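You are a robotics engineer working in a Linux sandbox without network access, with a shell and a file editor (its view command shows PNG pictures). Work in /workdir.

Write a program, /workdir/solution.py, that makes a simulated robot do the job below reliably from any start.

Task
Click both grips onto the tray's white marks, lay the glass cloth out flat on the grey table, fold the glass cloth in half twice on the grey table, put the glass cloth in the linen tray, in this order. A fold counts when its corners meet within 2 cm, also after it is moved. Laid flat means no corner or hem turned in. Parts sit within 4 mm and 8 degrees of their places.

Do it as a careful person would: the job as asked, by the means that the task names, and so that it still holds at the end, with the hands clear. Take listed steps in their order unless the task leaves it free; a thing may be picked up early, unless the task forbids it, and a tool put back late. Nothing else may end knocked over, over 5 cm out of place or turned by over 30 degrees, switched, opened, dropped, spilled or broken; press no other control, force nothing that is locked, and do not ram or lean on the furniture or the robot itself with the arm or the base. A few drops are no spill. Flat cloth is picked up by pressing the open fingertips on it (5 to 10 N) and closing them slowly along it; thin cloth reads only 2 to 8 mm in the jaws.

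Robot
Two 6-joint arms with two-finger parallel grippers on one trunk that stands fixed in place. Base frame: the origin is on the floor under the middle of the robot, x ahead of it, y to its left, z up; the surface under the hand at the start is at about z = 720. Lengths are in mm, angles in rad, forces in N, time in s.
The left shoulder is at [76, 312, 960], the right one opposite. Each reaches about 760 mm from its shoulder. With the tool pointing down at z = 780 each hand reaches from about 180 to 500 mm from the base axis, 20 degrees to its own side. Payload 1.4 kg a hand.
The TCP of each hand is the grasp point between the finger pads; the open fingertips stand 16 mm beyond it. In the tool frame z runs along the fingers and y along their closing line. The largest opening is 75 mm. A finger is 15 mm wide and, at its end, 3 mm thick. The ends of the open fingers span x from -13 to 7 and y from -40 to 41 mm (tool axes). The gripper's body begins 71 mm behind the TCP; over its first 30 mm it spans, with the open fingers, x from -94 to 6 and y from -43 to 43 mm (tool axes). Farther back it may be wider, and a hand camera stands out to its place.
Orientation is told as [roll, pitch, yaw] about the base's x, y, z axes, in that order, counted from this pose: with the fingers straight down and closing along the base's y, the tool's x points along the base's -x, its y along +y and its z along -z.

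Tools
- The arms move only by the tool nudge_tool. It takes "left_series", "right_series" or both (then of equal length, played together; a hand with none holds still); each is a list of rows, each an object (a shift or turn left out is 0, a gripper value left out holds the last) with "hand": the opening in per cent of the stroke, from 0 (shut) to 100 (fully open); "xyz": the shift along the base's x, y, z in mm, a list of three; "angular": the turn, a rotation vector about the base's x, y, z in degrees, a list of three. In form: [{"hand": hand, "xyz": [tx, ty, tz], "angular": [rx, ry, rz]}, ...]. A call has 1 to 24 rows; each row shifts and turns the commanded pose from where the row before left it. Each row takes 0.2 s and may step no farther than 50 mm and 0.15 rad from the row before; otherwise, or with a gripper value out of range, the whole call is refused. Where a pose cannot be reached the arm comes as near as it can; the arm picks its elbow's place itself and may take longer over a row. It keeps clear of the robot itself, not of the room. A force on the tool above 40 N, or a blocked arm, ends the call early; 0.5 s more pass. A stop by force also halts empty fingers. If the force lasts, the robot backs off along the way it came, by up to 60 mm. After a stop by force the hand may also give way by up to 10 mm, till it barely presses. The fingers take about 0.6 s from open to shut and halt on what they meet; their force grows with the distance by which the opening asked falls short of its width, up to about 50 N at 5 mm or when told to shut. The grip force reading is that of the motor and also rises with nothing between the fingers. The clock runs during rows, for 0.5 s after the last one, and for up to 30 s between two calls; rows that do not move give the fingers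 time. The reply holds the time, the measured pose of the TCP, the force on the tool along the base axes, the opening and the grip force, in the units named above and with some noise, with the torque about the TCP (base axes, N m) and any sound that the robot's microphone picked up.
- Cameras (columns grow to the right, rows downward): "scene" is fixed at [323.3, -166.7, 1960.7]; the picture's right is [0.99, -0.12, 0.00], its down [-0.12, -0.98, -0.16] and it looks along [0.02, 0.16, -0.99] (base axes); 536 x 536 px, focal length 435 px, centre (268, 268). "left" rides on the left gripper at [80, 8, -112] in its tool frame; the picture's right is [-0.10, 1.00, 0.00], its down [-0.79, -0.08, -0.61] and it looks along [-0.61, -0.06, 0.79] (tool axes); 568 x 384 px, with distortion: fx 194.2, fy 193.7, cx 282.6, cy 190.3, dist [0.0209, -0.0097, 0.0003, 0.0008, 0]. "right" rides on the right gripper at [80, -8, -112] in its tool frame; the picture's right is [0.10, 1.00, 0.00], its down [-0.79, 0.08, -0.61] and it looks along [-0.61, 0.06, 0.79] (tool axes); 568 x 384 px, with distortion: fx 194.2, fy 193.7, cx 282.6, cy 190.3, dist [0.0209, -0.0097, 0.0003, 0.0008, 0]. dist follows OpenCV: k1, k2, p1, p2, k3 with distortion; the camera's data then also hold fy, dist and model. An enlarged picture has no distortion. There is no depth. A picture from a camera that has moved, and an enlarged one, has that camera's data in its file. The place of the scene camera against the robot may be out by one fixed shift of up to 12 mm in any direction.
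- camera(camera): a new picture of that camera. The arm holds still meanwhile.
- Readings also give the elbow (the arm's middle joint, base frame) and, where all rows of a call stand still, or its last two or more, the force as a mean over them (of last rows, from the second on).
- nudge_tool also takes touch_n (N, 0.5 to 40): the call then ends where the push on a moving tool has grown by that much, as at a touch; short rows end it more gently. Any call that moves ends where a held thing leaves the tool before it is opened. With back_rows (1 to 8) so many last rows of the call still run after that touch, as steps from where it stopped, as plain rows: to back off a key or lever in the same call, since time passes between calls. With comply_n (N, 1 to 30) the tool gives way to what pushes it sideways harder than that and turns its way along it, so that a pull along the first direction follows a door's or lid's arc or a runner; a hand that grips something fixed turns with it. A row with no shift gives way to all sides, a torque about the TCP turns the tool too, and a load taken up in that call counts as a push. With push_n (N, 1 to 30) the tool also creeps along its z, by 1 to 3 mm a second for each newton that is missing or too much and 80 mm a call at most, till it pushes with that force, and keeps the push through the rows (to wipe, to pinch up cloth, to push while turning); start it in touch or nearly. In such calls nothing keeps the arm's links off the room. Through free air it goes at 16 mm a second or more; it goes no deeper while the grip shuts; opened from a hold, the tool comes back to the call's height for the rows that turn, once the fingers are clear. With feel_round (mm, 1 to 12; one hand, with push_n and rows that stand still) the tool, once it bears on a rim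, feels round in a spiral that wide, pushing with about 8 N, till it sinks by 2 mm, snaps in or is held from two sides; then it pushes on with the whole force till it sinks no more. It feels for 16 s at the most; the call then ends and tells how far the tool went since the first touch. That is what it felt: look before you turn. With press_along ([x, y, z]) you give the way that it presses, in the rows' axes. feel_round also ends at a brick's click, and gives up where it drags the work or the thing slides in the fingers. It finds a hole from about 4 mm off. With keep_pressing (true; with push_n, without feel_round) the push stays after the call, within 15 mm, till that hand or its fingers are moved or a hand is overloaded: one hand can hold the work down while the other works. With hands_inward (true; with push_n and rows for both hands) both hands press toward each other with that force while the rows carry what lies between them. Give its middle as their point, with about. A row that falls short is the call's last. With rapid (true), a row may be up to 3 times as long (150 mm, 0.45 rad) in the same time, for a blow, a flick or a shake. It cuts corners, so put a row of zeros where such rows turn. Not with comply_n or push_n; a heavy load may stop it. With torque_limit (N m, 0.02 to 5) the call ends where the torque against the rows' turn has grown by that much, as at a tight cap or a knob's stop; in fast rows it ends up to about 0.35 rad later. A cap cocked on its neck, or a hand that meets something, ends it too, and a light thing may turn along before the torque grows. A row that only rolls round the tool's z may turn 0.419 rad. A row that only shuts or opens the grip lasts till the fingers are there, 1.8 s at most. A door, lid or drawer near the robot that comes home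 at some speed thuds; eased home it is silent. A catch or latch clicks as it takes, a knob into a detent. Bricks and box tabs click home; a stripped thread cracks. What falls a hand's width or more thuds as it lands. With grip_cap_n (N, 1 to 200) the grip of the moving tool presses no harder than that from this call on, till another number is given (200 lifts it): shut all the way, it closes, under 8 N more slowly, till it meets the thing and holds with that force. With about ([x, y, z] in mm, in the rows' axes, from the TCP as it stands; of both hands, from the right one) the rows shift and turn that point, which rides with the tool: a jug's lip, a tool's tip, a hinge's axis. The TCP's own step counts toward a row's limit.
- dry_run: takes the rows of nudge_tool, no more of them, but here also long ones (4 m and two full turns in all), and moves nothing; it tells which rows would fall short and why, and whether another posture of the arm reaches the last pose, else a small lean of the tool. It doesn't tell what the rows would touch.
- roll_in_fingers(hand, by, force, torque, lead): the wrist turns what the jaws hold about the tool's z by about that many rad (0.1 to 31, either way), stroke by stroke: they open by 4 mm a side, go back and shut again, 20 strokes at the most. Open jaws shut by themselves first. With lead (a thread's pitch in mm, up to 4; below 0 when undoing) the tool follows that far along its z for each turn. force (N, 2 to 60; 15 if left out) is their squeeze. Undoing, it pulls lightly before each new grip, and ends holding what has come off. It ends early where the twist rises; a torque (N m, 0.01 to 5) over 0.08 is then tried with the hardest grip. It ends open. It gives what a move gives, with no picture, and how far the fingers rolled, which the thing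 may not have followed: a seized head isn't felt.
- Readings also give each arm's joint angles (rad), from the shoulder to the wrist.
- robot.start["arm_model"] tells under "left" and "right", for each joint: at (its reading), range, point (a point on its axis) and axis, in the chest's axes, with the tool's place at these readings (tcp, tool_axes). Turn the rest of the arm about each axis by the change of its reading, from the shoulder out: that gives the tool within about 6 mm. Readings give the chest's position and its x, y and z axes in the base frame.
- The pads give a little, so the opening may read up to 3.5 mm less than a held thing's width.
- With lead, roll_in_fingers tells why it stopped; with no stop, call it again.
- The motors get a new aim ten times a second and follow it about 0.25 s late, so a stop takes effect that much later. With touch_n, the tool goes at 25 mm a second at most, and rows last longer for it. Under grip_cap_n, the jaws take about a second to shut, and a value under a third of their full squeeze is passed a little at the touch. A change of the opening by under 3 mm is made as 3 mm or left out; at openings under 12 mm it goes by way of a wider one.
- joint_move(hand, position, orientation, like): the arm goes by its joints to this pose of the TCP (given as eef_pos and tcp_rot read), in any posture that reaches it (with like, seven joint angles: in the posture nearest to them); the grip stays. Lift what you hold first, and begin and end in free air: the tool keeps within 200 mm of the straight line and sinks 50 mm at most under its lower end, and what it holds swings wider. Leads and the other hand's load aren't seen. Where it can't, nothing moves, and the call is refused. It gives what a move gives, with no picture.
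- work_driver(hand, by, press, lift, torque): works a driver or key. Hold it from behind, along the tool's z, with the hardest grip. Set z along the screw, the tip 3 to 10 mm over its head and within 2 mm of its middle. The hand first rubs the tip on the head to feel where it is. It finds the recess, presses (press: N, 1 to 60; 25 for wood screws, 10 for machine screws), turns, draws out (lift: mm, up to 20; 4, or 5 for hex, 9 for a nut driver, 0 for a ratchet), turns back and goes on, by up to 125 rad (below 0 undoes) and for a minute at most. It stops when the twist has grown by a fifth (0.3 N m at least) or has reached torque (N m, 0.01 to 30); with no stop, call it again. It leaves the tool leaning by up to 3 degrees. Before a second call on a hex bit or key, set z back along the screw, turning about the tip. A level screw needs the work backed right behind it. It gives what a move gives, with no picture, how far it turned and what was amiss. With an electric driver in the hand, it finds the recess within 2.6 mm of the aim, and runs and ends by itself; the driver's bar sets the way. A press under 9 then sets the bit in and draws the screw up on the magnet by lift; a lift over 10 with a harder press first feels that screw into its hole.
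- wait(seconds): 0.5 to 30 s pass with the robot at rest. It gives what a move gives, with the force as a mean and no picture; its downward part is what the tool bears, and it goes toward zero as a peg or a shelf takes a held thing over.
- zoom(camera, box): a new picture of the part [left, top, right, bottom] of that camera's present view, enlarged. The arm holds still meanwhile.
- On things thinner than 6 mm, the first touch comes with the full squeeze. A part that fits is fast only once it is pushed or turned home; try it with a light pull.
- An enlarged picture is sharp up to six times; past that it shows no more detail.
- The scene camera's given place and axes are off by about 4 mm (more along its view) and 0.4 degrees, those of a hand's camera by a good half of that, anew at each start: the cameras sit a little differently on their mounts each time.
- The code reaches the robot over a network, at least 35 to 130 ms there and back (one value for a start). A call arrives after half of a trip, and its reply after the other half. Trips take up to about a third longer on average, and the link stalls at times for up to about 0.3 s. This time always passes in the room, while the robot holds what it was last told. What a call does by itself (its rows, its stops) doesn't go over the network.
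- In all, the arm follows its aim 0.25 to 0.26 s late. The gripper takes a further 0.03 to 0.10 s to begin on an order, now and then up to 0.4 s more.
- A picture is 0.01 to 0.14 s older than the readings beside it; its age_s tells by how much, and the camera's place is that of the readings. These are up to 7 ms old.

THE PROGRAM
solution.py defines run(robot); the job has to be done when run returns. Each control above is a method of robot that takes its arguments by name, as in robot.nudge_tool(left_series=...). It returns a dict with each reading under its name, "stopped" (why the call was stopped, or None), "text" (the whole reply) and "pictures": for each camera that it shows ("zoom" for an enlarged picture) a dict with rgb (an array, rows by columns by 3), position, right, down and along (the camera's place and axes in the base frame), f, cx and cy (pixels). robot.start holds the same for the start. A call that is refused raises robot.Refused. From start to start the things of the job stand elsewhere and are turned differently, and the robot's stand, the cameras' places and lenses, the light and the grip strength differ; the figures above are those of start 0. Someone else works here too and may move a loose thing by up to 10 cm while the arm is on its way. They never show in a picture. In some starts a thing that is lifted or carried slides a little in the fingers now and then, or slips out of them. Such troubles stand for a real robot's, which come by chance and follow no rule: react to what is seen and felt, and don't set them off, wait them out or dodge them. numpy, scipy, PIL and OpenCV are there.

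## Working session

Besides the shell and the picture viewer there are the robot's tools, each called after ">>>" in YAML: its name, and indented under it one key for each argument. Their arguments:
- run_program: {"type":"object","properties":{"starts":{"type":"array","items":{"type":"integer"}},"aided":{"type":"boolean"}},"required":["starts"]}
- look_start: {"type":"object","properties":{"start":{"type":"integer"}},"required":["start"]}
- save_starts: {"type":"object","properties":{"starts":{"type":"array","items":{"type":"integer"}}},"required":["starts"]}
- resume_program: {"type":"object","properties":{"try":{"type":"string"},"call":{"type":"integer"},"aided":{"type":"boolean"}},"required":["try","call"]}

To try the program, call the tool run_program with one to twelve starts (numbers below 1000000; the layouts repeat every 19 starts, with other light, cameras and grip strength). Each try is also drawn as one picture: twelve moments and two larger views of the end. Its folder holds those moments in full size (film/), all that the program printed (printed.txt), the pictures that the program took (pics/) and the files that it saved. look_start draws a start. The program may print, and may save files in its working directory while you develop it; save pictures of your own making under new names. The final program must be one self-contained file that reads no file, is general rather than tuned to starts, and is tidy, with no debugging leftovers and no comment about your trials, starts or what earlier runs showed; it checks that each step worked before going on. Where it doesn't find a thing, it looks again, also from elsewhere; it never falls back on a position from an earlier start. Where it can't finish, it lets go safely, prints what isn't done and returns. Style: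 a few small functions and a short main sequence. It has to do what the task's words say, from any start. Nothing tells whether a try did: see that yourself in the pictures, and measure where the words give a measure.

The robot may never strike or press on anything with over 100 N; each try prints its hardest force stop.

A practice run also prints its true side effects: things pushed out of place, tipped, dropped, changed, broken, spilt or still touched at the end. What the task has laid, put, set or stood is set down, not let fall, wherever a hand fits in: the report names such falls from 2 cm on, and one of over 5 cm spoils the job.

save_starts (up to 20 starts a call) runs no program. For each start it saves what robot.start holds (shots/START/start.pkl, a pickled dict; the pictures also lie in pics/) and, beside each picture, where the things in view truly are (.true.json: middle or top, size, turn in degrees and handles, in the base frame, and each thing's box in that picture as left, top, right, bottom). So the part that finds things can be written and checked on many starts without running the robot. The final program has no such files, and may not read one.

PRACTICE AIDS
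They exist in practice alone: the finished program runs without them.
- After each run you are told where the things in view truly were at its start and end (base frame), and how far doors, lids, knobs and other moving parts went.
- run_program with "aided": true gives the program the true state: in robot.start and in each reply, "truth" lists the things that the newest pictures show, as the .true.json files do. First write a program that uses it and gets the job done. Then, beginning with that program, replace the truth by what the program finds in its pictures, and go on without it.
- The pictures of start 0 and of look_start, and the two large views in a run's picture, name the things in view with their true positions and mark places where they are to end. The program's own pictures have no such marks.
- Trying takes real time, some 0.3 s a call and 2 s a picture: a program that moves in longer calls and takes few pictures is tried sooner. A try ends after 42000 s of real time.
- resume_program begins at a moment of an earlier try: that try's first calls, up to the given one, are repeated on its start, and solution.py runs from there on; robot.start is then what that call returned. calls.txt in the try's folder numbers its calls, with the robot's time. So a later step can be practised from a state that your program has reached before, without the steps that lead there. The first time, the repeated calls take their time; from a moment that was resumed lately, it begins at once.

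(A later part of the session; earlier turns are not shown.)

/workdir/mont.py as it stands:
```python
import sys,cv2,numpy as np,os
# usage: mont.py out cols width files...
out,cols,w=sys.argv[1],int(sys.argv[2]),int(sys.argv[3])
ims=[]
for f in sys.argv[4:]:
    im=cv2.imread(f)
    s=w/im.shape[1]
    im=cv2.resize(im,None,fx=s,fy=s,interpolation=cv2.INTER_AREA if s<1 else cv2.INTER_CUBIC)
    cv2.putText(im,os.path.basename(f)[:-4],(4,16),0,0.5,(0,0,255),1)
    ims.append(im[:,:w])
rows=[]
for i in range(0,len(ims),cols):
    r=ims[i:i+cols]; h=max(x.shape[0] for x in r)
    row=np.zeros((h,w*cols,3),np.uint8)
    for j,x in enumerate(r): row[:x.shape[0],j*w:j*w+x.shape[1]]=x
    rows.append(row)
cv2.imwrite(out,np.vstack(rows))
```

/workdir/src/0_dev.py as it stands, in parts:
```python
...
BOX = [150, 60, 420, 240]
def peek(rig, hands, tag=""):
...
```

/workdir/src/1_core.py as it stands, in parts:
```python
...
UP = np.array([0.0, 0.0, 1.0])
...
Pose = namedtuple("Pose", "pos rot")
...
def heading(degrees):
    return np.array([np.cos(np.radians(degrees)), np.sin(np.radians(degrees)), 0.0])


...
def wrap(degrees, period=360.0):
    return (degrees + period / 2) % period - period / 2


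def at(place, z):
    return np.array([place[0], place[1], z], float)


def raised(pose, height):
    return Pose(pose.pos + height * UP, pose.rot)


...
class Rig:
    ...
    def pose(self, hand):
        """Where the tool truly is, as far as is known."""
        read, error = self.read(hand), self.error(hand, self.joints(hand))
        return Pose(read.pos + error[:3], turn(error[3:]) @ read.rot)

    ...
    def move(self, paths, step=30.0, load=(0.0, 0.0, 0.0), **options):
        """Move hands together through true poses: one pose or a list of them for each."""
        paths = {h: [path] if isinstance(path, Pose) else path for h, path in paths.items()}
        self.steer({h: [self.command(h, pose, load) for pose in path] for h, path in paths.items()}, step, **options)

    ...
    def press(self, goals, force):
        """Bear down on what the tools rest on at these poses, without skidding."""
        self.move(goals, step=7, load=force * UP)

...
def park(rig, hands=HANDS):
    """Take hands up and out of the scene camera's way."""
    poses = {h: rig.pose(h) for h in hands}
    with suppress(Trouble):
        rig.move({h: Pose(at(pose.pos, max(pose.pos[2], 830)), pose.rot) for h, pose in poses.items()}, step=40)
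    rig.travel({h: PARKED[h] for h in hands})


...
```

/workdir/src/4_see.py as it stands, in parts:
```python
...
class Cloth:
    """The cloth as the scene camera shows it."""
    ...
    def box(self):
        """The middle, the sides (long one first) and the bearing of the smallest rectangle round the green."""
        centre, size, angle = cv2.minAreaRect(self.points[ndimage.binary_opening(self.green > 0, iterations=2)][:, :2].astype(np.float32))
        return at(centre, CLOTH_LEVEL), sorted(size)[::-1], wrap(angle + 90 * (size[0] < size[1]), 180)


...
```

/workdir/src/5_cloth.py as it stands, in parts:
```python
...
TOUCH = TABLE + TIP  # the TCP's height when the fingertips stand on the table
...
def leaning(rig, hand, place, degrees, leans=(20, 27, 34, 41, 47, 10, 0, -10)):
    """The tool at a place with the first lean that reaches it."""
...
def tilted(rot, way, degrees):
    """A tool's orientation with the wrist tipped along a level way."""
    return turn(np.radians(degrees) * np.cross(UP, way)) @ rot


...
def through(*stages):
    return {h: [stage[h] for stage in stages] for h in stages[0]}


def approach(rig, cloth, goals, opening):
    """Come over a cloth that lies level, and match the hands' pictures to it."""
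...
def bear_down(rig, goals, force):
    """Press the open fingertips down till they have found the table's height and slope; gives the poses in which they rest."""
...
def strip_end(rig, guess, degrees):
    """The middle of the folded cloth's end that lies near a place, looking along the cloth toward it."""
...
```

```bash
cd /workdir && cat src/2_vision.py src/3_tray.py; cat nog.sh b.sh st.py x4.py pk.py l.sh
```

```text
# ---------------------------------------------------------------- pictures

class View:
    """A picture, freed of distortion and colour cast, with its camera."""

    def __init__(self, picture):
        self.centre = np.array(picture["position"], float)
        self.axes = np.array([picture["right"], picture["down"], picture["along"]], float).T
        self.focal = np.array([picture["f"], picture.get("fy", picture["f"])])
        self.middle = np.array([picture["cx"], picture["cy"]]) - 0.5
        rgb = picture["rgb"]
        if "dist" in picture:
            lens = np.array([[self.focal[0], 0, self.middle[0]], [0, self.focal[1], self.middle[1]], [0, 0, 1]])
            rgb = cv2.undistort(rgb, lens, np.array(picture["dist"], float))
        image = cv2.GaussianBlur(rgb.astype(np.float32), (0, 0), 0.7)
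        some = image.reshape(-1, 3)[::5]
        grey = some[(np.ptp(some, axis=1) < 0.22 * some.max(1)) & (some.max(1) > 70)]
        cast = np.median(grey / grey.mean(1, keepdims=True), axis=0) if len(grey) > 200 else np.ones(3)
        self.image = (image / cast).astype(np.float32)
        self.scored = {None: self.image}

    def moved(self, pivot, change):
        """The same picture with its camera shifted, and turned about a pivot."""
        view, spin = copy.copy(self), turn(change[3:])
        view.centre, view.axes = pivot + change[:3] + spin @ (self.centre - pivot), spin @ self.axes
        return view

    def pixels(self, points):
        local = (np.asarray(points, float) - self.centre) @ self.axes
        return local[..., :2] / np.maximum(local[..., 2:], 1.0) * self.focal + self.middle

    def sample(self, points, score=None):
        """The picture's colours, or a score of them, at a two-dimensional array of points."""
        where = self.pixels(points).astype(np.float32)
        if score not in self.scored:
            self.scored[score] = score(self.image)
        return cv2.remap(self.scored[score], where[..., 0], where[..., 1], cv2.INTER_LINEAR)


def grid(centre, half, degrees=0.0, step=1.0):
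    """Level points round a centre, out to half[0] along a bearing and half[1] across it."""
    along, across = (np.arange(-reach, reach + step / 2, step) for reach in np.broadcast_to(half, 2))
    return centre + along[:, None, None] * heading(degrees) + across[None, :, None] * heading(degrees + 90)


def greenness(image):
    return (image[..., 1] - image[..., 0]) / (image[..., 1] + image[..., 0] + 20) - 0.09


def lightness(image):
    return image.mean(-1)


def saturation(image):
    return (image[..., 1] - image[..., 2]) / (image[..., 1] + image[..., 2] + 20)


def yellow_hue(image):
    red, green, blue = np.moveaxis(image, -1, 0)
    return np.minimum(saturation(image) - 0.07, (0.4 * (green - blue) - np.abs(red - 1.08 * green)) / (green + 20))


def tray_colour(image):
    colours = image[yellow_hue(image) > 0]
    if len(colours) < 500:
        raise Trouble("the tray is not in sight")
    return np.median(colours[colours[:, 1] > 0.75 * np.percentile(colours[:, 1], 95)], axis=0)


def yellowness(image):
    _, green, blue = tray_colour(image)
    return np.minimum(2 * yellow_hue(image), 0.4 * ((image[..., 1] - image[..., 2]) / (green - blue) - 0.4))


def darkness(image):
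    return np.minimum(0.58 - image[..., 1] / tray_colour(image)[1], 0.32 - saturation(image))


def biggest(mask):
    labels, count = ndimage.label(mask)
    return labels == 1 + np.argmax(np.bincount(labels.ravel())[1:]) if count else mask


def borders(score):
    """Where a score changes sign: places as (column, row), and unit normals that point uphill."""
    inside = score > 0
    rows, cols = np.nonzero(inside & ~ndimage.binary_erosion(inside, border_value=1))
    slopes = np.gradient(cv2.GaussianBlur(np.tanh(12 * score), (0, 0), 1.5))
    normals = np.c_[slopes[1][rows, cols], slopes[0][rows, cols]]
    normals /= norm(normals, axis=1, keepdims=True) + 1e-9
    return np.c_[cols, rows] - 0.45 * normals, normals


def clear_of_fingers(view, pose, width, places):
    """Which places of a hand's picture are neither at its margin nor at the gripper."""
    tip = view.pixels(pose.pos + TIP * pose.rot[:, 2])
    across, below = (places - tip).T
    inside = (places > 5).all(1) & (places < np.array(view.image.shape[1::-1]) - 6).all(1)
    return inside & ((below < -8) | (np.abs(across) > 0.72 * width + 20 + 1.05 * below))


def drawn(view, points, tangents):
    """An anticlockwise outline as a view shows it: places and inward normals."""
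    places = view.pixels(points)
    along = view.pixels(points + tangents) - places
    return places, np.c_[along[:, 1], -along[:, 0]] / (norm(along, axis=1, keepdims=True) + 1e-9)


def align(places, normals, draw, prior, blur=1.0):
    """Fit draw(change) -> (places, normals) to seen borders: the change, its covariance, the number that fit."""
    root = np.linalg.cholesky(prior)
    guess = np.zeros(len(root))
    for gate in (40, 28, 20, 14, 10, 7, 5, 4, 3, 2.5, 2, 2):
        model, front = draw(root @ guess)
        weight = 2.0 * gate + 4
        far, near = cKDTree(np.c_[model, weight * front]).query(np.c_[places, weight * normals])
        miss = ((places - model[near]) * front[near]).sum(1)
        trust = (far < 1.5 * gate + 4) / (1 + (2.5 * miss / gate) ** 2) ** 2 / (blur * (1.0 + gate)) ** 2
        slopes = np.array([((draw(root @ guess + 0.01 * way)[0] - model)[near] * front[near]).sum(1) * 100 for way in root.T])
        certainty = (slopes * trust) @ slopes.T + np.eye(len(root))
        guess += np.linalg.solve(certainty, (slopes * trust) @ miss - guess)
    return root @ guess, root @ np.linalg.solve(certainty, root.T), int(((np.abs(miss) < 1.5) & (far < 7)).sum())



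# ---------------------------------------------------------------- the tray and its grips

FLOOR, RIM, WALL = TABLE + 5, TABLE + 40, 4.0
GRIP_LENGTH, GRIP_WIDTH, GRIP_HEIGHT = 80.0, 14.0, 22.0
SLOT = 12.0  # how far a grip goes down over the rim
GRASP = 20.0  # from a held grip's foot up to the TCP
CARRY = RIM + GRASP + 9
NEAR, FAR = -1, 1


class Tray(namedtuple("Tray", "centre yaw bare")):
    """The tray's place, and the sides whose white marks are in view."""

    HALF = np.array([165.0, 125.0])

    def point(self, along, across, z):
        return at(self.centre, z) + along * heading(self.yaw) + across * heading(self.yaw + 90)

    def local(self, places):
        return (places - at(self.centre, 0)) @ np.c_[heading(self.yaw), heading(self.yaw + 90)]

    def mark(self, side):
        return self.point(side * (self.HALF[0] - WALL / 2), 0, RIM)

    def right_edge(self):
        return min(self.point(end * self.HALF[0], -self.HALF[1], 0)[1] for end in (NEAR, FAR))

    def level_under(self, place):
        """The height at which a grip's foot stands there."""
        beyond = (np.abs(self.local(place)) - self.HALF).max()
        return FLOOR if beyond < -8 else TABLE if beyond > 6 else RIM - SLOT + 2

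    def outline(self, view):
        """The yellow silhouette: the rim where a wall is seen from within, else the wall's shaded foot, and the marks' ends."""
        radius, points, tangents = 20.0, [], []
        for quarter, signs in enumerate(((1, 1), (-1, 1), (-1, -1), (1, -1))):
            hub, start = self.point(*(self.HALF - radius) * signs, 0), self.yaw + 90 * quarter
            steps = [(angle, 0.0) for angle in range(0, 90, 6)] + [(90, run) for run in np.arange(0, 2 * (self.HALF[quarter % 2] - radius), 2.0)]
            points += [hub + radius * heading(start + angle) + run * heading(start + 180) for angle, run in steps]
            tangents += [heading(start + angle + 90) for angle, _ in steps]
        points, tangents = np.array(points), np.array(tangents)
        points[:, 2] = np.where(np.cross(tangents, view.centre - points)[:, 2] > 0, RIM - 1, TABLE + 9)
        yellow = np.abs(self.local(points)[:, 1]) > GRIP_LENGTH / 2 + 6
        pieces = [(points[yellow], tangents[yellow])]
        for side in self.bare:
            for end in (-1, 1):
                over = np.array([self.point(side * (self.HALF[0] - min(run, WALL)), end * GRIP_LENGTH / 2, RIM - max(run - WALL, 0)) for run in range(14)])
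                pieces.append((over[:-1], -side * end * np.diff(over, axis=0)))
        return [np.vstack(part) for part in zip(*pieces)]


def find_tray(rig, bare=()):
    points = grid(at((450, 250), RIM), 400, step=4)
    yellow = biggest(ndimage.binary_opening(rig.look(points[100, 100], 400).sample(points, yellowness) > 0, iterations=2))
    if yellow.sum() * 16 < 2 * Tray.HALF.prod():
        raise Trouble("the tray is not in sight")
    centre, size, angle = cv2.minAreaRect(points[yellow][:, :2].astype(np.float32))
    rough = np.r_[centre, wrap(angle + 90 * (size[0] < size[1]), 180)]
    view = rig.look(centre, 210)

    def tray(change):
        return Tray(rough[:2] + change[:2], rough[2] + change[2], tuple(bare))

    change = align(*borders(yellowness(view.image)), lambda c: drawn(view, *tray(c).outline(view)), np.diag([15.0, 15.0, 5.0]) ** 2)[0]
    print("   tray", tray(change).centre, round(tray(change).yaw, 2), [(t["centre"], t["yaw"] + 90) for t in true_things(rig, "linen tray") if "centre" in t])  # DEV
    return tray(change)


def find_grips(view, centre, half):
    """The middles and bearings of dark bars of a grip's size."""
    points = grid(centre, half, step=0.5)
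    dark = view.sample(points, darkness)
    labels, count = ndimage.label(ndimage.binary_opening(dark > 0, iterations=7))
    found = []
    for label in range(1, count + 1):
        blob = points[labels == label]
        spreads, axes = np.linalg.eigh(np.cov(blob[:, :2].T))
        width, length = np.sqrt(12 * np.abs(spreads))
        if 10 < width < 32 and 68 < length < 100 and len(blob) / 4 > 0.85 * width * length and np.percentile(dark[labels == label], 85) > 0.12:
            print("      grip", blob.mean(0), round(width, 1), round(length, 1), round(bearing(axes[:, 1]), 1), round(np.percentile(dark[labels == label], 85), 2))  # DEV
            found.append((blob.mean(0), bearing(axes[:, 1])))
    return found


def astride(rig, place, line):
    """The left tool upright at a place, set to close across a line."""
    poses = [Pose(place, facing(wrap(line + 90, 180) - 90 + half)) for half in (0, 180)]
    poses = [pose for pose in poses if rig.reaches("left", pose) and rig.reaches("left", raised(pose, 30))]
    if not poses:
        raise Trouble("a place on the tray is out of reach")
    return min(poses, key=lambda pose: abs(rig.arms["left"].solve(pose)[0][5]) + 0.2 * norm(turn_between(pose.rot, rig.pose("left").rot)))


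def holds(rig, width):
    return abs(rig.width("left") - width + 1) < 2.5


def grasp(rig, goal, width):
    """Come down astride a thing of that width and shut the fingers on it."""
    rig.jaws(["left"], 34)
    rig.settle({"left": raised(goal, 26)}, within=2)
    rig.settle({"left": goal}, within=2, tries=1)
    rig.jaws(["left"], 0)
    if not holds(rig, width):
        raise Trouble("the fingers did not get hold")


def pick_grip(rig, tray, centre, line):
    """Take a grip by its middle and lift it just over the rim's height."""
    foot = tray.level_under(centre)
    goal = astride(rig, at(centre, foot + GRASP), line)
    rig.jaws(["left"], 60)
    for height in (100, 55):
        rig.travel({"left": raised(goal, height)})
        view = rig.locate("left", tray.outline, yellowness)
    seen = [grip for grip in find_grips(view, at(centre, foot + GRIP_HEIGHT / 2), 70) if norm((grip[0] - centre)[:2]) < 20]
    if not seen:
        raise Trouble("the grip is no longer there")
    centre, line = seen[0]
    goal = Pose(at(centre, foot + GRASP), turn(np.radians(wrap(line - bearing(goal.rot[:, 0]), 180)) * UP) @ goal.rot)
    grasp(rig, goal, GRIP_WIDTH)
    rig.move({"left": Pose(at(centre, CARRY), goal.rot)}, step=20)


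def held_middle(view, pose):
    """How far the middle of the held grip lies from the TCP, judged by its sides and its end under the camera."""
    line = bearing(-pose.rot[:, 0])
    top = grid(pose.pos - 27 * heading(line) + (GRIP_HEIGHT - GRASP - 1) * UP, (6, 16), line, 0.25)
    dark = biggest(view.sample(top, darkness) > 0)
    if abs(dark.mean() * 32 - GRIP_WIDTH) > 4:
        raise Trouble("the grip does not lie straight in the fingers")
    across = (top[dark].mean(0) - pose.pos) @ heading(line + 90)
    foot = grid(pose.pos - 40 * heading(line) + across * heading(line + 90) - GRASP * UP, (25, 16), line, 0.25)
    ends = np.where(biggest(view.sample(foot, darkness) > 0), (foot - pose.pos) @ heading(line), 0.0).min(0)
    along = np.sort(ends)[12] + GRIP_LENGTH / 2
    print("      held", round(along, 1), round(across, 1), "width", round(dark.mean() * 32, 1))  # DEV
    return along * heading(line) + across * heading(line + 90)


def mark_middle(view, tray, side, line):
    """The middle of a white mark, judged by its end under the camera."""
    colours = view.sample(grid(tray.mark(side) - GRIP_LENGTH / 2 * heading(line) - UP, (15, 0.5), line, 0.25)).mean(1)
    whiteness = colours[:, 2] / (colours[:, 1] + 1)
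    bare, white = np.median(whiteness[:12]), np.median(whiteness[-12:])
    print("      mark", round(15 - 30 * np.mean(whiteness > (bare + white) / 2), 1), round(bare, 2), round(white, 2))  # DEV
    if white - bare < 0.15:
        raise Trouble("the white mark is not in sight")
    return tray.mark(side) + (15 - 30 * np.mean(whiteness > (bare + white) / 2)) * heading(line)


def line_up(rig, tray, side):
    """Bring the held grip over a mark; gives the pose in which it would sit home."""
    over = astride(rig, at(tray.mark(side), CARRY), tray.yaw + 90)
    rig.travel({"left": Pose(over.pos - 45 * side * heading(tray.yaw), over.rot)})
    view, along = rig.locate("left", tray.outline, yellowness), -over.rot[:, 0]
    seat = mark_middle(view, tray, side, bearing(along)) - held_middle(view, rig.pose("left")) + (GRASP - SLOT) * UP
    rig.settle({"left": Pose(seat + (SLOT + 7) * UP, over.rot)}, within=2.5)
    before = rig.pose("left").pos
    rig.locate("left", tray._replace(bare=[other for other in tray.bare if other != side]).outline, yellowness)
    return Pose(seat + along * (along @ (rig.pose("left").pos - before)), over.rot)


def slot_on(rig, seat):
    """Lower the held grip over the rim; where it lands on the rim's top, try a little to each side."""
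    for offset in (0, 1.4, -1.4, 2.8, -2.8):
        goal = Pose(seat.pos + offset * seat.rot[:, 1], seat.rot)
        rig.settle({"left": raised(goal, SLOT + 4)}, within=0.8)
        rig.glance("left"); true_grips(rig, "over")  # DEV
        for force in (2, 9):
            rig.press({"left": raised(goal, 5)}, force)
            print(f"      in {offset} {force}", rig.pose('left').pos - goal.pos)  # DEV
            if rig.pose("left").pos[2] < seat.pos[2] + 0.6 * SLOT:
                return goal
    raise Trouble("the grip would not go over the rim")


def press_home(rig, seat, clicks):
    """Press till the grip snaps, which it does only right on its mark."""
    for offset in (0, 2.5, -2.5, 5, -5):
        goal = Pose(seat.pos + offset * seat.rot[:, 0], seat.rot)
        if rig.clicks == clicks:
            rig.settle({"left": raised(goal, 5)}, within=1.2, tries=3)
        with suppress(Trouble):
            for force in (9, 16, 22, 27):
                if rig.clicks == clicks:
                    rig.press({"left": goal}, force)
                    print(f"      press {offset} {force}", rig.pose('left').pos - goal.pos, rig.now["left_contact_force"][2])  # DEV


def fit_grip(rig, tray, side):
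    """Take the nearest loose grip and click it on; one that will not go on is stood back in the tray."""
    grips = find_grips(rig.look(tray.centre, 270), at(tray.centre, FLOOR + GRIP_HEIGHT / 2), 260)
    loose = [grip for grip in grips if all(norm(grip[0] - tray.mark(done)) > 45 for done in (NEAR, FAR) if done not in tray.bare)]
    if not loose:
        raise Trouble("no loose grip is in sight")
    pick_grip(rig, tray, *min(loose, key=lambda grip: (tray.level_under(grip[0]) == TABLE, norm(grip[0] - tray.mark(side)))))
    clicks, why = rig.clicks, "the grip did not snap on"
    try:
        press_home(rig, slot_on(rig, line_up(rig, tray, side)), clicks)
    except Trouble as trouble:
        why = str(trouble)
    if rig.clicks == clicks:
        if holds(rig, GRIP_WIDTH):
            places = at(rig.pose("left").pos, CARRY), tray.point(0, 0, CARRY), tray.point(0, 0, FLOOR + GRASP)
            rig.move({"left": [Pose(place, rig.pose("left").rot) for place in places]}, step=15)
        raise Trouble(why)


def slide_tray(rig, tray, shift):
    """Slide the tray straight ahead or back by its left wall."""
    goal = astride(rig, tray.point(-50, Tray.HALF[1] - WALL / 2, RIM + 4), tray.yaw)
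    rig.jaws(["left"], 34)
    rig.travel({"left": raised(goal, 60)})
    rig.locate("left", tray.outline, yellowness)
    grasp(rig, goal, WALL)
    rig.settle({"left": Pose(goal.pos + shift * heading(0), goal.rot)}, within=4, tries=2)


def shift_needed(rig, tray, side, margin):
    """How far ahead the tray has to go for a mark to be within reach by a margin."""
    for shift in range(0, 200, 5):
        with suppress(Trouble):
            astride(rig, at(tray.mark(side), CARRY) + side * (margin - shift) * heading(0), tray.yaw + 90)
            return -side * shift
    raise Trouble("the tray is out of reach")


def fit_grips(rig):
    """Click on the near grip and then the far one. The tray is slid so that each mark is within reach, and put back."""
    bare, shifted = [NEAR, FAR], 0.0
    for _ in range(14):
        try:
            tray = find_tray(rig, bare)
            true_grips(rig)  # DEV
            shift = shift_needed(rig, tray, bare[0], 12) and shift_needed(rig, tray, bare[0], 25) if bare else -shifted
            if shift:
                slide_tray(rig, tray, shift)
                shifted += shift
            elif bare:
                fit_grip(rig, tray, bare[0])
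                bare.pop(0)
            else:
                return
        except Trouble as trouble:
            print(f"Looking again: {trouble}.")
        let_go(rig, ["left"])
    raise Trouble("the grips would not go on")
#!/bin/bash
# full chain without the grips
sed 's/^        fit_grips(rig)$/        pass/' src/6_main.py > dev/_nog.py && ./b.sh dev/_nog.py
#!/bin/bash
./mk.sh src/1_core.py src/0_dev.py src/2_vision.py src/3_tray.py src/4_see.py src/5_cloth.py "$@"
#!/usr/bin/env python3
# st.py NNN... : one line per step of each try
import sys, glob, re, numpy as np
for n in sys.argv[1:]:
    for d in sorted(glob.glob(f"runs/{n}_start*"), key=lambda d: int(d.split("start")[1])):
        out, step, extra, t = [], "grips", [], ""
        for l in open(d + "/log.txt"):
            if l.startswith("STEP"): step = l.split()[1]; extra = []
            elif "peek pinched" in l: extra.append("w" + re.search(r"\[(.*?)\]", l).group(1).replace(", ", "/"))
            elif l.startswith("Looking again"): extra.append("!" + l[15:60].strip())
            elif l.startswith("STATE"): t = l.split()[1]
            elif "TRUE cloth" in l and step:
                c = np.array(eval(l[l.index("[["):l.index("]]") + 2])); op = float(l[l.index("]]") + 2:].split()[0]); top = float(l[l.index("]]") + 2:].split()[1])
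                D = lambda i, j: np.linalg.norm(c[i] - c[j])
                if step == "spread": r = f"{op} h{top - 720:.0f}"
                elif step == "fold1": r = f"{(c[0] - c[1]).tolist()}{(c[3] - c[2]).tolist()} {D(0,1):.0f}/{D(3,2):.0f}".replace(" ", "", 4)
                elif step == "grips": r = ""
                else: r = f"{(c[0] - c[3]).tolist()}{(c[1] - c[2]).tolist()} {D(0,3):.0f}/{D(1,2):.0f}|{D(0,1):.0f}/{D(3,2):.0f}|{D(0,2):.0f}/{D(1,3):.0f}".replace(" ", "", 4)
                out.append(" ".join([step, *extra, r]).strip()); step = None
        if step: out.append(" ".join([step, *extra, "?"]))
        print(d[5:], "t", t, " ; ".join(out))
#!/usr/bin/env python3
# x4.py devfile TESTS RUN:n [RUN:n ...] : builds with these states (picked by time), prints the calls to resume at
import sys, re, subprocess
dev, tests, *specs = sys.argv[1:]
states = {}
for spec in specs:
    run, n = spec.split(":")
    lines = [l for l in open(f"runs/{run}/log.txt") if l.startswith("STATE")]
    line = lines[int(n) - 1 if int(n) > 0 else int(n)]
    t = float(line.split()[1]); state = eval(line[line.index("["):line.rindex("]") + 1])
    best = None
    for l in open(f"runs/{run}/calls.txt"):
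        p = l.split()
        try:
            if float(p[1]) <= t + 0.001 and p[3] == "nudge_tool": best = p
        except (ValueError, IndexError): pass
    states[t] = state
    print(run, "resume at", best[:4])
open("dev/_v.py", "w").write(open(f"dev/{dev}.py").read() + f"\nSTATES = {states}\nTESTS = {tests}\n" + '''
def run(robot):
    rig = Rig(robot)
    restore(rig, STATES[min(STATES, key=lambda t: abs(t - rig.now["t"]))])
    try:
        TESTS(rig)
    except (Trouble, IndexError, TypeError, StopIteration) as t:
        import traceback; print(traceback.format_exc()[-600:])
        builtins.print("FAILED", repr(t))
        let_go(rig, HANDS)
    print("   box", Cloth(rig).box()); dump(rig)
''')
print(subprocess.run(["./b.sh", "dev/_v.py"], capture_output=True, text=True).stdout.split("\n")[0])
#!/usr/bin/env python3
# pk.py RUN step cols width [starts...] : montage of the pictures that a step saved (peeks and the cloth after it)
import sys, glob, re, subprocess, os
n, step, cols, width, *starts = sys.argv[1:]
files = []
for d in sorted(glob.glob(f"runs/{n}_start*"), key=lambda d: int(d.split("start")[1])):
    if starts and d.split("start")[1] not in starts: continue
    pics = sorted(glob.glob(d + "/d[0-9]*.png"))
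    cloths = [i for i, p in enumerate(pics) if p.endswith("_cloth.png")]
    steps, k = [], -1
    for l in open(d + "/log.txt"):
        if "TRUE cloth" in l: k += 1
        if l.startswith("STEP") and l.split()[1] == step: steps.append(k)
    if not steps: continue
    k = steps[-1] if step == "spread" else steps[0]
    part = pics[cloths[k] + 1:(cloths[k + 1] + 1 if k + 1 < len(cloths) else None)]
    files += [p for p in part if "loc_" not in p and "close" not in p]
subprocess.run(["python3", "mont.py", "m.png", cols, width, *files])
print(len(files))
#!/bin/bash
# l.sh [NNN] [excl]: short log of the latest (or given) run(s)
N=${1:-$(ls runs | sort | tail -1 | cut -c1-3)}
for r in runs/${N}_start*; do echo == $r; grep -v "locate\|STATE\|   tray\|holding\|corners\|lengths\|^   close\|^$\|${2:-XXX}" $r/log.txt | sed 's/01,12,23,30,02,13://; s/TRUE cloth/T/; s/ {}//; s/np.float64//g; s/  */ /g' | cut -c1-${W:-200}; done
```

```bash
cd /workdir; ./st.py 100; cat dev/a2.py; ./pk.py 100 fold2 4 400 0 1 8 3
```

```text
100_start0 t 308.4 grips ; spread 0.42 h62 ; spread w2.8 w2.3 0.97 h13 ; fold1 w2.8/2.5 [-8,4,1][-4,11,0] 9/12 ; fold2 w4.1 [-17,11,-18][-12,12,-22] 27/28|9/6|33/22 ; stow w4.1 !the fingers do not hold the cloth. [-8,7,-28][-4,2,-30] 30/30|9/4|33/28 ; stow w4.6 [2,3,-22][7,-3,-26] 22/27|6/4|25/24
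100_start1 t 288.5 grips ; spread 0.42 h63 ; spread w2.6 w2.0 1.0 h6 ; fold1 w2.6/2.0 [-10,3,0][-9,1,1] 10/9 ; fold2 w5.8 [-4,4,-4][-4,6,-7] 7/10|10/12|18/7 ; stow w5.8 [4,4,-3][16,2,-12] 6/20|14/13|13/20
100_start3 t 276.2 grips ; spread 0.42 h62 ; spread w0.0 w1.7 w2.8 0.98 h8 ; fold1 w2.8/1.7 [11,18,0][-38,12,0] 21/40 ; fold2 w2.8 [15,13,-2][-31,-6,-11] 20/33|19/38|27/7 ; stow w4.5 [-7,18,0][0,-25,-8] 19/26|18/33|20/8
100_start4 t 264.8 grips ; spread 0.41 h56 ; spread w2.1 w2.8 0.98 h9 ; fold1 w2.4/2.4 [-6,12,1][-19,6,0] 13/20 ; fold2 w2.8 [-22,3,-9][-32,-1,-18] 24/37|13/19|42/21 ; stow w5.6 [1,-16,-3][6,-21,-13] 16/25|12/17|33/12
100_start6 t 253.6 grips ; spread 0.41 h64 ; spread w2.2 w2.0 0.97 h12 ; fold1 w2.2/2.2 [-9,26,0][-7,6,6] 28/11 ; fold2 w8.0 [-7,-1,-8][-6,-21,-22] 11/31|27/17|27/28 ; stow w7.4 [31,-13,5][29,-7,-2] 34/30|9/3|34/30
100_start7 t 280.4 grips ; spread 0.39 h68 ; spread w1.7 w2.6 0.97 h19 ; spread w3.1 w2.6 0.95 h24 ; spread !the corner is no longer there. 0.95 h24 ; spread !the corner is no longer there. 0.95 h24 ; spread !the corner is no longer there. 0.95 h23 ; spread !the corner is no longer there. 0.95 h23 ; spread !the corner is no longer there. 0.95 h23 ; spread !the corner is no longer there. ?
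100_start8 t 317.2 grips ; spread 0.41 h63 ; spread w2.7 !the corner is no longer there. 0.43 h60 ; spread w2.4 w2.0 0.97 h11 ; fold1 w2.7/2.4 [-7,5,1][-10,9,0] 9/13 ; fold2 w5.4 [-8,6,-4][-13,3,-7] 11/15|9/13|23/5 ; stow w5.1 [-1,-1,-2][9,-5,-8] 2/13|10/9|11/9
100_start10 t 291.5 grips ; spread 0.41 h62 ; spread w1.8 w2.3 0.99 h7 ; fold1 w2.5/2.5 [-26,6,0][-34,9,0] 27/35 ; fold2 w4.8 [-19,8,-13][19,8,-22] 24/30|28/15|26/16 ; stow w4.1 !the fingers do not hold the cloth. [-11,3,-26][27,-7,-31] 28/42|34/8|32/34 ; stow w4.8 [-1,-18,0][17,13,-4] 18/22|29/10|10/18
BOX[:] = [140, 0, 430, 230]
def old_pinch(rig, goals, force=10):
    goals = bear_down(rig, goals, 12)
    for _ in range(6):
        with suppress(Trouble):
            rig.press(goals, force)
            rig.jaws(list(goals), *np.arange(max(rig.width(h) for h in goals) - 7, 11.5, -7), 0)
            break
    with suppress(Trouble):
        rig.move({h: [goal, raised(goal, 22)] for h, goal in goals.items()}, step=15)
    return goals

def ear(rig, tag):
    save("peek", rig.robot.zoom(camera="right", box=BOX)["pictures"]["zoom"]["rgb"])
    rig.glance("right"); c = true_things(rig, "glass cloth")
    c = np.array(c[0]["own_corners"]); p = rig.pose("right").pos - TIP * UP
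    print("   ear", tag, "w", rig.width("right"), "tip", p.astype(int), "c3", (c[3] - p).astype(int), "c2", (c[2] - p).astype(int), "c0", c[0].astype(int))

def watch(rig):
    cloth = Cloth(rig)
    centre, size, line = cloth.box()
    line = wrap(line - 90, 180)
    way, half = heading(line + 90), size[0] / 2
    start = at(centre - half * way, TOUCH)
    def over(forward, height, tilt=0.0):
        return {"right": holding(rig, "right", start + forward * way + height * UP, tilted(facing(line, 15), -way, tilt), -way)}
    approach(rig, cloth, over(19, 1, 2.4), 52)
    old_pinch(rig, over(19, 1, 2.4))
    ear(rig, "pinched")
    far = strip_end(rig, centre + half * way, line + 90)
    for f, h in ((70, 70), (160, 140), (half, 175)):
        rig.move(over(f, h), step=20); ear(rig, f"{f:.0f},{h}")
    start = at(far - 2 * half * way, TOUCH)
    for f, h in ((2 * half - 150, 125), (2 * half - 56, 60), (2 * half - 50, 18)):
        rig.move(over(f, h), step=15); ear(rig, f"{f - 2 * half:.0f},{h}")
    forward = 2 * half - 56
    rig.jaws(["right"], 14, 30, 30)
    ear(rig, "opened")
    rig.move(through(over(forward + 41, 16), over(forward + 47, 35), over(forward + 47, 70)), step=10)
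    park(rig, ["right"])

def big_ear(rig, lateral=18, stroke=True, yaw=0, lean=15):
    cloth = Cloth(rig)
    centre, size, line = cloth.box()
    line = wrap(line - 90, 180)
    way, half = heading(line + 90), size[0] / 2
    start = at(centre - half * way, TOUCH)
    def over(forward, height, tilt=0.0, side=lateral, yaw=0, lean=15):
        return {"right": holding(rig, "right", start + forward * way + side * heading(line) + height * UP, tilted(facing(line + yaw, lean), -way, tilt), -way)}
    approach(rig, cloth, over(19, 1, 2.4), 52)
    old_pinch(rig, over(19, 1, 2.4))
    far = strip_end(rig, centre + half * way, line + 90)
    rig.move(through(over(70, 70, yaw=yaw / 2, lean=lean), over(160, 140, yaw=yaw, lean=lean), over(half, 175, yaw=yaw, lean=lean)), step=20); ear(rig, "top")
    start = at(far - 2 * half * way, TOUCH)
    rig.move(through(over(2 * half - 150, 125, yaw=yaw, lean=lean), over(2 * half - 52, 60, yaw=yaw, lean=lean), over(2 * half - 46, 22, yaw=yaw)), step=15); ear(rig, "low")
    forward = 2 * half - 52
    rig.jaws(["right"], 14, 30, 30)
    ear(rig, "opened")
    rig.move(over(forward + 36, 16, yaw=yaw), step=10); ear(rig, "stroked")
    if stroke:
        rig.move(through(over(forward + 20, 14), over(forward + 20, 12, side=lateral - 35), over(forward + 36, 12, side=-45)), step=10); ear(rig, "ear stroked")
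    rig.move({"right": raised(rig.pose("right"), 60)}, step=12)
    park(rig, ["right"])
16
```

View /workdir/m.png

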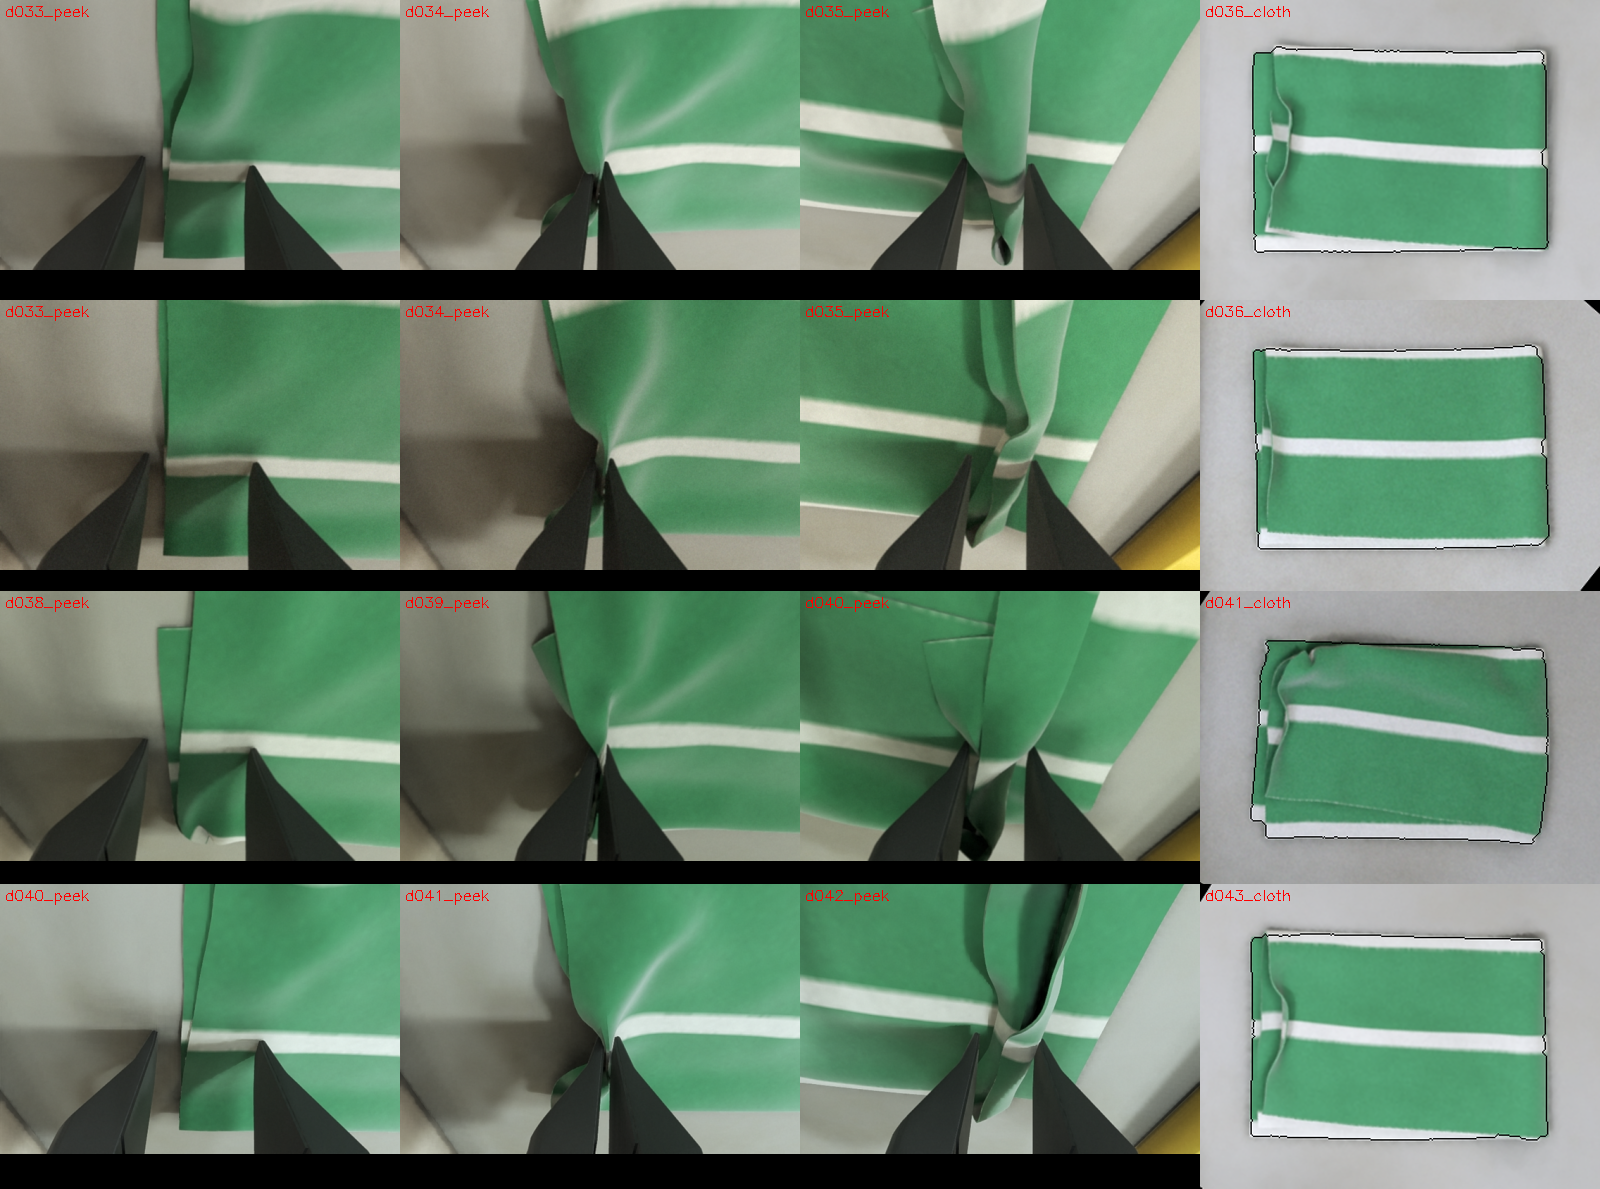

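```bash
cd /workdir && cat dev/a1.py dev/a3.py; ./l.sh 102 | head -40; ./l.sh 103 | grep -v felt | head -30;  ./l.sh 104 | grep -v felt | head -30
```

```text
def side_look(rig, place, tag):
    save("peek", rig.look(place, 150).image)
    peek(rig, ["right"], tag)

def along_fold(rig, inset=16, opening=60, lean0=20):
    cloth = Cloth(rig)
    centre, size, line = cloth.box()
    line = wrap(line - 90, 180)
    way, half = heading(line + 90), size[0] / 2
    start = at(centre - half * way - 6 * heading(line), TOUCH)

    def over(forward, height, lean):
        for l in range(lean, 80, 3) if lean < 0 else range(lean, -60, -3):
            pose = Pose(start + forward * way + height * UP, facing(line + 90, l))
            if rig.reaches("right", pose): break
        print("      lean", lean, l)
        return {"right": pose}

    approach(rig, cloth, over(inset, 1, lean0), opening)
    pinch(rig, over(inset, 1, lean0), gather=36)
    far = strip_end(rig, centre + half * way, line + 90)
    rig.move(through(over(40, 70, 10), over(90, 170, -10), over(110, 270, -30)), step=20)
    side_look(rig, start + 110 * way, "high")
    far = strip_end(rig, far - 90 * way, line + 90)
    start = at(far - 2 * half * way, TOUCH)
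    rig.move(through(over(2 * half - 190, 200, -35), over(2 * half - 120, 125, -35), over(2 * half - 50, 55, -35)), step=15)
    side_look(rig, far, "low")
    rig.move(over(2 * half - 25, 22, -30), step=12)
    side_look(rig, far, "lower")
    rig.jaws(["right"], 14, 30, 50, 50)
    side_look(rig, far, "opened")
    rig.move(through(over(2 * half - 10, 40, -30), over(2 * half - 10, 80, -20)), step=10)
    park(rig, ["right"])

def corner_press(rig, inside=12, opening=60, lateral=-48):
    cloth = Cloth(rig)
    centre, size, line = cloth.box()
    line = wrap(line - 90, 180)
    way = heading(line + 90)
    end = strip_end(rig, centre + size[0] / 2 * way, line + 90)
    goal = leaning(rig, "left", at(end - (inside + opening / 2) * way + lateral * heading(line), TOUCH + 4), line, (10, 0, 20))
    goals = {"left": goal}
    approach(rig, cloth, goals, opening)
    rig.settle({"left": Pose(goal.pos - 22 * way + 20 * UP, goal.rot)})
    peek(rig, ["left"], "before")
    rig.settle({"left": raised(goal, 8)})
    goals = pinch(rig, goals, force=12, gather=40)
    rig.settle({h: raised(goal, 8) for h, goal in goals.items()}, within=2, tries=2)
    rig.move({h: raised(goal, 1) for h, goal in goals.items()}, step=8)
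    rig.press(goals, 5)
    openings = np.linspace(14, 50, 4)
    rig.move({"left": [Pose(goals["left"].pos + o / 2 * way, goal.rot) for o in openings]}, load=5 * UP, openings=openings)
    peek(rig, goals, "opened")
    rig.move({h: [raised(rig.pose(h), height) for height in (0, 45)] for h in goals}, step=12)
    park(rig)
BOX[:] = [140, 20, 430, 250]
def iron(rig, lateral, pin=60, opening=50, gather=0, hand="right"):
    cloth = Cloth(rig)
    centre, size, line = cloth.box()
    line = wrap(line - 90, 180)
    way = heading(line + 90)
    end = strip_end(rig, centre + size[0] / 2 * way, line + 90)
    base = leaning(rig, hand, at(end - pin * way + lateral * heading(line), TOUCH + 4), line, (15, 20, 27, 10))
    at_ = lambda o, h=0: {hand: Pose(base.pos + o / 2 * way + h * UP, base.rot)}
    approach(rig, cloth, at_(14), 14)
    bear_down(rig, at_(14), 6)
    peek(rig, [hand], "down")
    openings = np.linspace(20, opening, 5)
    rig.move(through(*(at_(o) for o in openings)), load=6 * UP, openings=openings)
    peek(rig, [hand], "ironed")
    if gather:
        rig.press(at_(opening), 9)
        rig.move(at_(opening - gather), load=9 * UP, openings=[opening - gather])
        peek(rig, [hand], "gathered")
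    rig.move({hand: [raised(rig.pose(hand), height) for height in (0, 45)]}, step=12)
    peek(rig, [hand], "up")
    park(rig, [hand])

def tests(rig):
    iron(rig, 0)
    iron(rig, -58)
    iron(rig, -58, gather=12)
== runs/102_start1
 T [[354, 62, 721], [364, 59, 721], [374, -436, 721], [365, -435, 722]] 0.51 737.0 [ 10.4 495.1 9.1 497.1 498.4 494. ]
 lean 20 20
 lean 20 20
 felt [((2.5), (-0.43))] [18.1] [array([ 1.1, 5.4, -0.2])]
 felt [((0.5), (-0.34))] [19.8] [array([ 2. , 0.2, -0.1])]
 peek pressed [[439, -409, 737]] c0 [354 62 721] 0-3 [-10 496 -1] 1-2 [-10 495 0] 0-1 [-10 3 0] 3-2 [-10 2 1]
 peek gathered [[441, -409, 738]] c0 [352 59 721] 0-3 [-34 495 -2] 1-2 [-17 492 0] 0-1 [-10 3 0] 3-2 [7 0 2]
 shut [array([2.7, 0.9, 1.9])]
 peek pinched [2.0] [[441, -407, 744]] c0 [352 59 721] 0-3 [-36 493 -2] 1-2 [-15 491 0] 0-1 [-10 3 0] 3-2 [11 1 2]
 end [ -2 -2 -3 -3 -3 -32 -3 -3 -3 -3]
 lean 10 10
 lean -10 -10
 lean -30 -21
 peek high [[432, -348, 992]] c0 [354 -24 721] 0-3 [ -83 389 -231] 1-2 [-108 403 -49] 0-1 [-11 -2 0] 3-2 [-36 12 182]
 end [-20 19 17 16 15 14 12 11 10 9]
 lean -35 -26
 lean -35 -29
 lean -35 -23
 peek low [[434, -93, 781]] c0 [354 -24 721] 0-3 [-64 132 -25] 1-2 [-100 296 0] 0-1 [-11 -2 0] 3-2 [-47 162 25]
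 lean -30 -21
 peek lower [[433, -70, 752]] c0 [355 -17 721] 0-3 [-64 114 -18] 1-2 [-96 284 -11] 0-1 [-11 -3 0] 3-2 [-43 167 7]
 peek opened [[433, -68, 746]] c0 [355 -17 721] 0-3 [-44 100 -32] 1-2 [-97 286 -9] 0-1 [-11 -3 0] 3-2 [-64 183 23]
 lean -30 -15
 lean -20 -14
 T [[355, -17, 721], [366, -14, 721], [463, -300, 729], [383, -113, 745]] 0.29 762.0 [ 11.4 302.1 204. 102.8 303. 103.3]
 box (array([ 426.2, -159.2, 722. ]), [307.2015380859375, 196.68336486816406], -86.09318351745605)
== runs/103_start0
 T [[342, 78, 722], [350, 74, 721], [351, -421, 721], [347, -410, 721]] 0.51 735.0 [ 9. 495. 11.7 488. 499.1 484. ]
 note: 199.8 ['stopped in row 4 (right hand): the held thing left the tool; the commanded pose is now the measured one']
 ear pinched w 3.9 tip [ 426 -399 735] c3 [-77 -21 -13] c2 [-67 -27 -14] c0 [342 63 722]
 end [-15 -14 -14 -14 -15 -16 -16 -16 -16 -16]
 ear 70,70 w 3.9 tip [ 426 -349 782] c3 [-62 -41 -7] c2 [-48 -42 -13] c0 [342 63 722]
 ear 160,140 w 3.9 tip [ 426 -260 852] c3 [-67 -36 -7] c2 [-53 -39 -13] c0 [342 63 722]
 ear 248,175 w 3.9 tip [ 427 -172 891] c3 [-68 -34 -6] c2 [-55 -38 -12] c0 [342 63 722]
 ear -150,125 w 3.9 tip [427 -89 840] c3 [-69 -34 -6] c2 [-55 -37 -12] c0 [342 63 722]
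 ear -56,60 w 3.9 tip [428 6 775] c3 [-69 -35 -4] c2 [-57 -37 -14] c0 [342 63 722]
 ear -50,18 w 3.9 tip [432 15 739] c3 [-75 -29 1] c2 [-65 -30 -12] c0 [342 63 722]
 ear opened w 29.9 tip [430 13 736] c3 [-77 32 11] c2 [-70 0 16] c0 [342 63 722]
 T [[342, 63, 722], [350, 59, 721], [357, 51, 744], [351, 53, 743]] 0.25 744.0 [ 9. 25.3 6.4 24.9 29.2 22.8]
 box (array([425.9, -64.5, 722. ]), [255.94671630859375, 159.11962890625], 87.33136749267578)
== runs/104_start1
 T [[354, 62, 721], [364, 59, 721], [374, -436, 721], [365, -435, 722]] 0.51 737.0 [ 10.4 495.1 9.1 497.1 498.4 494. ]
 ear pinched w 4.3 tip [ 439 -405 739] c3 [-64 -35 -18] c2 [-54 -35 -18] c0 [353 52 721]
 end [ -8 -9 -9 -9 -9 -10 -9 -9 -9 -9]
 ear 70,70 w 4.3 tip [ 439 -359 786] c3 [-32 -51 -26] c2 [-22 -49 -24] c0 [353 52 721]
 ear 160,140 w 4.3 tip [ 437 -268 854] c3 [-38 -52 -22] c2 [-26 -49 -22] c0 [353 52 721]
 ear 248,175 w 4.3 tip [ 434 -179 892] c3 [-45 -50 -19] c2 [-32 -48 -19] c0 [353 52 721]
 ear -150,125 w 4.3 tip [432 -92 843] c3 [-44 -49 -21] c2 [-31 -47 -21] c0 [353 52 721]
 ear -56,60 w 4.3 tip [433 1 779] c3 [-61 -44 -9] c2 [-47 -42 -17] c0 [353 52 721]
 ear -50,18 w 4.3 tip [433 9 740] c3 [-66 -39 -4] c2 [-53 -40 -13] c0 [353 52 721]
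 ear opened w 30.4 tip [433 8 739] c3 [-78 1 13] c2 [-64 -21 -9] c0 [353 53 721]
 T [[353, 52, 721], [363, 50, 721], [368, 48, 730], [356, 52, 724]] 0.26 747.0 [10.2 10.5 14. 4.2 17.9 7.9]
 box (array([429.8, -66.9, 722. ]), [254.5333709716797, 158.17283630371094], 89.02484893798828)
```

```bash
cd /workdir && cat > dev/b1.py <<'EOF'
BOX[:] = [140, 20, 430, 250]
def crimp(rig, lateral=-55, inset=13, span=62, gather=28, hand="left", lift=3.5):
    cloth = Cloth(rig)
    centre, size, line = cloth.box()
    line = wrap(line - 90, 180)
    way = heading(line + 90)
    end = strip_end(rig, centre + size[0] / 2 * way, line + 90)
    base = leaning(rig, hand, at(end - (inset + span) * way + lateral * heading(line), TOUCH + 4), line, (15, 20, 27, 10))
    def astride_(opening, up=0.0):
        return {hand: Pose(base.pos + opening / 2 * way + up / 2 * UP, tilted(base.rot, -way, np.degrees(up / opening)))}
    approach(rig, cloth, astride_(26), 26)
    base = Pose(bear_down(rig, astride_(26), 8)[hand].pos - 13 * way, base.rot)
    peek(rig, [hand], "down")
    openings = np.linspace(26, span, 6)
    rig.move(through(*(astride_(o, lift * min(1, (o - 16) / 25)) for o in openings)), load=6 * UP, openings=openings)
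    peek(rig, [hand], "ironed")
    with suppress(Trouble):
        rig.press(astride_(span), 11)
    openings = np.linspace(span, span - gather, 5)[1:]
    with suppress(Trouble):
        rig.move(through(*(astride_(o) for o in openings)), load=11 * UP, openings=openings)
    peek(rig, [hand], "gathered")
    openings = np.linspace(span - gather, span - 4, 4)[1:]
    with suppress(Trouble):
        rig.move(through(*(astride_(o) for o in openings)), load=7 * UP, openings=openings)
    rig.move({hand: [raised(rig.pose(hand), height) for height in (0, 45)]}, step=12)
    peek(rig, [hand], "up")
    park(rig, [hand])
EOF
./x4.py b1 "lambda rig: crimp(rig)" 100_start0:5 103_start0:1
```

```text
100_start0 resume at ['194', '227.3', 's', 'nudge_tool']
103_start0 resume at ['202', '226.1', 's', 'nudge_tool']
built
```

>>> resume_program:
  try: "103_start0"
  call: 202
  aided: true

```text
start 0: the program ran to its end; ended at 254 s after 31 calls; force stops 0; side effects: none; picture: runs/108_start0/film.png
truly, at the start (base frame, mm): linen tray middle [442.0, 261.0, 740.0], turned -90.0 degrees; tray grip middle [393.0, 281.0, 736.0], turned -90.0 degrees; tray grip middle [492.0, 241.0, 736.0], turned -90.0 degrees; glass cloth middle [489.0, -268.0, 738.0], its own corners [[434.0, -154.0, 721.0], [576.0, -178.0, 721.0], [482.0, -300.0, 743.0], [325.0, -360.0, 722.0]], 30% lying open; grey table top [597.0, -61.0, 720.0], turned -90.0 degrees; linen tray top [442.0, 261.0, 725.0], turned 0.0 degrees
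truly, at the end (base frame, mm): linen tray middle [442.0, 261.0, 740.0], turned -90.0 degrees; tray grip middle [393.0, 281.0, 736.0], turned -90.0 degrees; tray grip middle [492.0, 241.0, 736.0], turned -90.0 degrees; glass cloth middle [424.0, -62.0, 724.0], its own corners [[339.0, 57.0, 723.0], [346.0, 53.0, 721.0], [352.0, 54.0, 730.0], [346.0, 52.0, 729.0]], 26% lying open; grey table top [597.0, -61.0, 720.0], turned -90.0 degrees; linen tray top [442.0, 261.0, 725.0], turned 0.0 degrees
```

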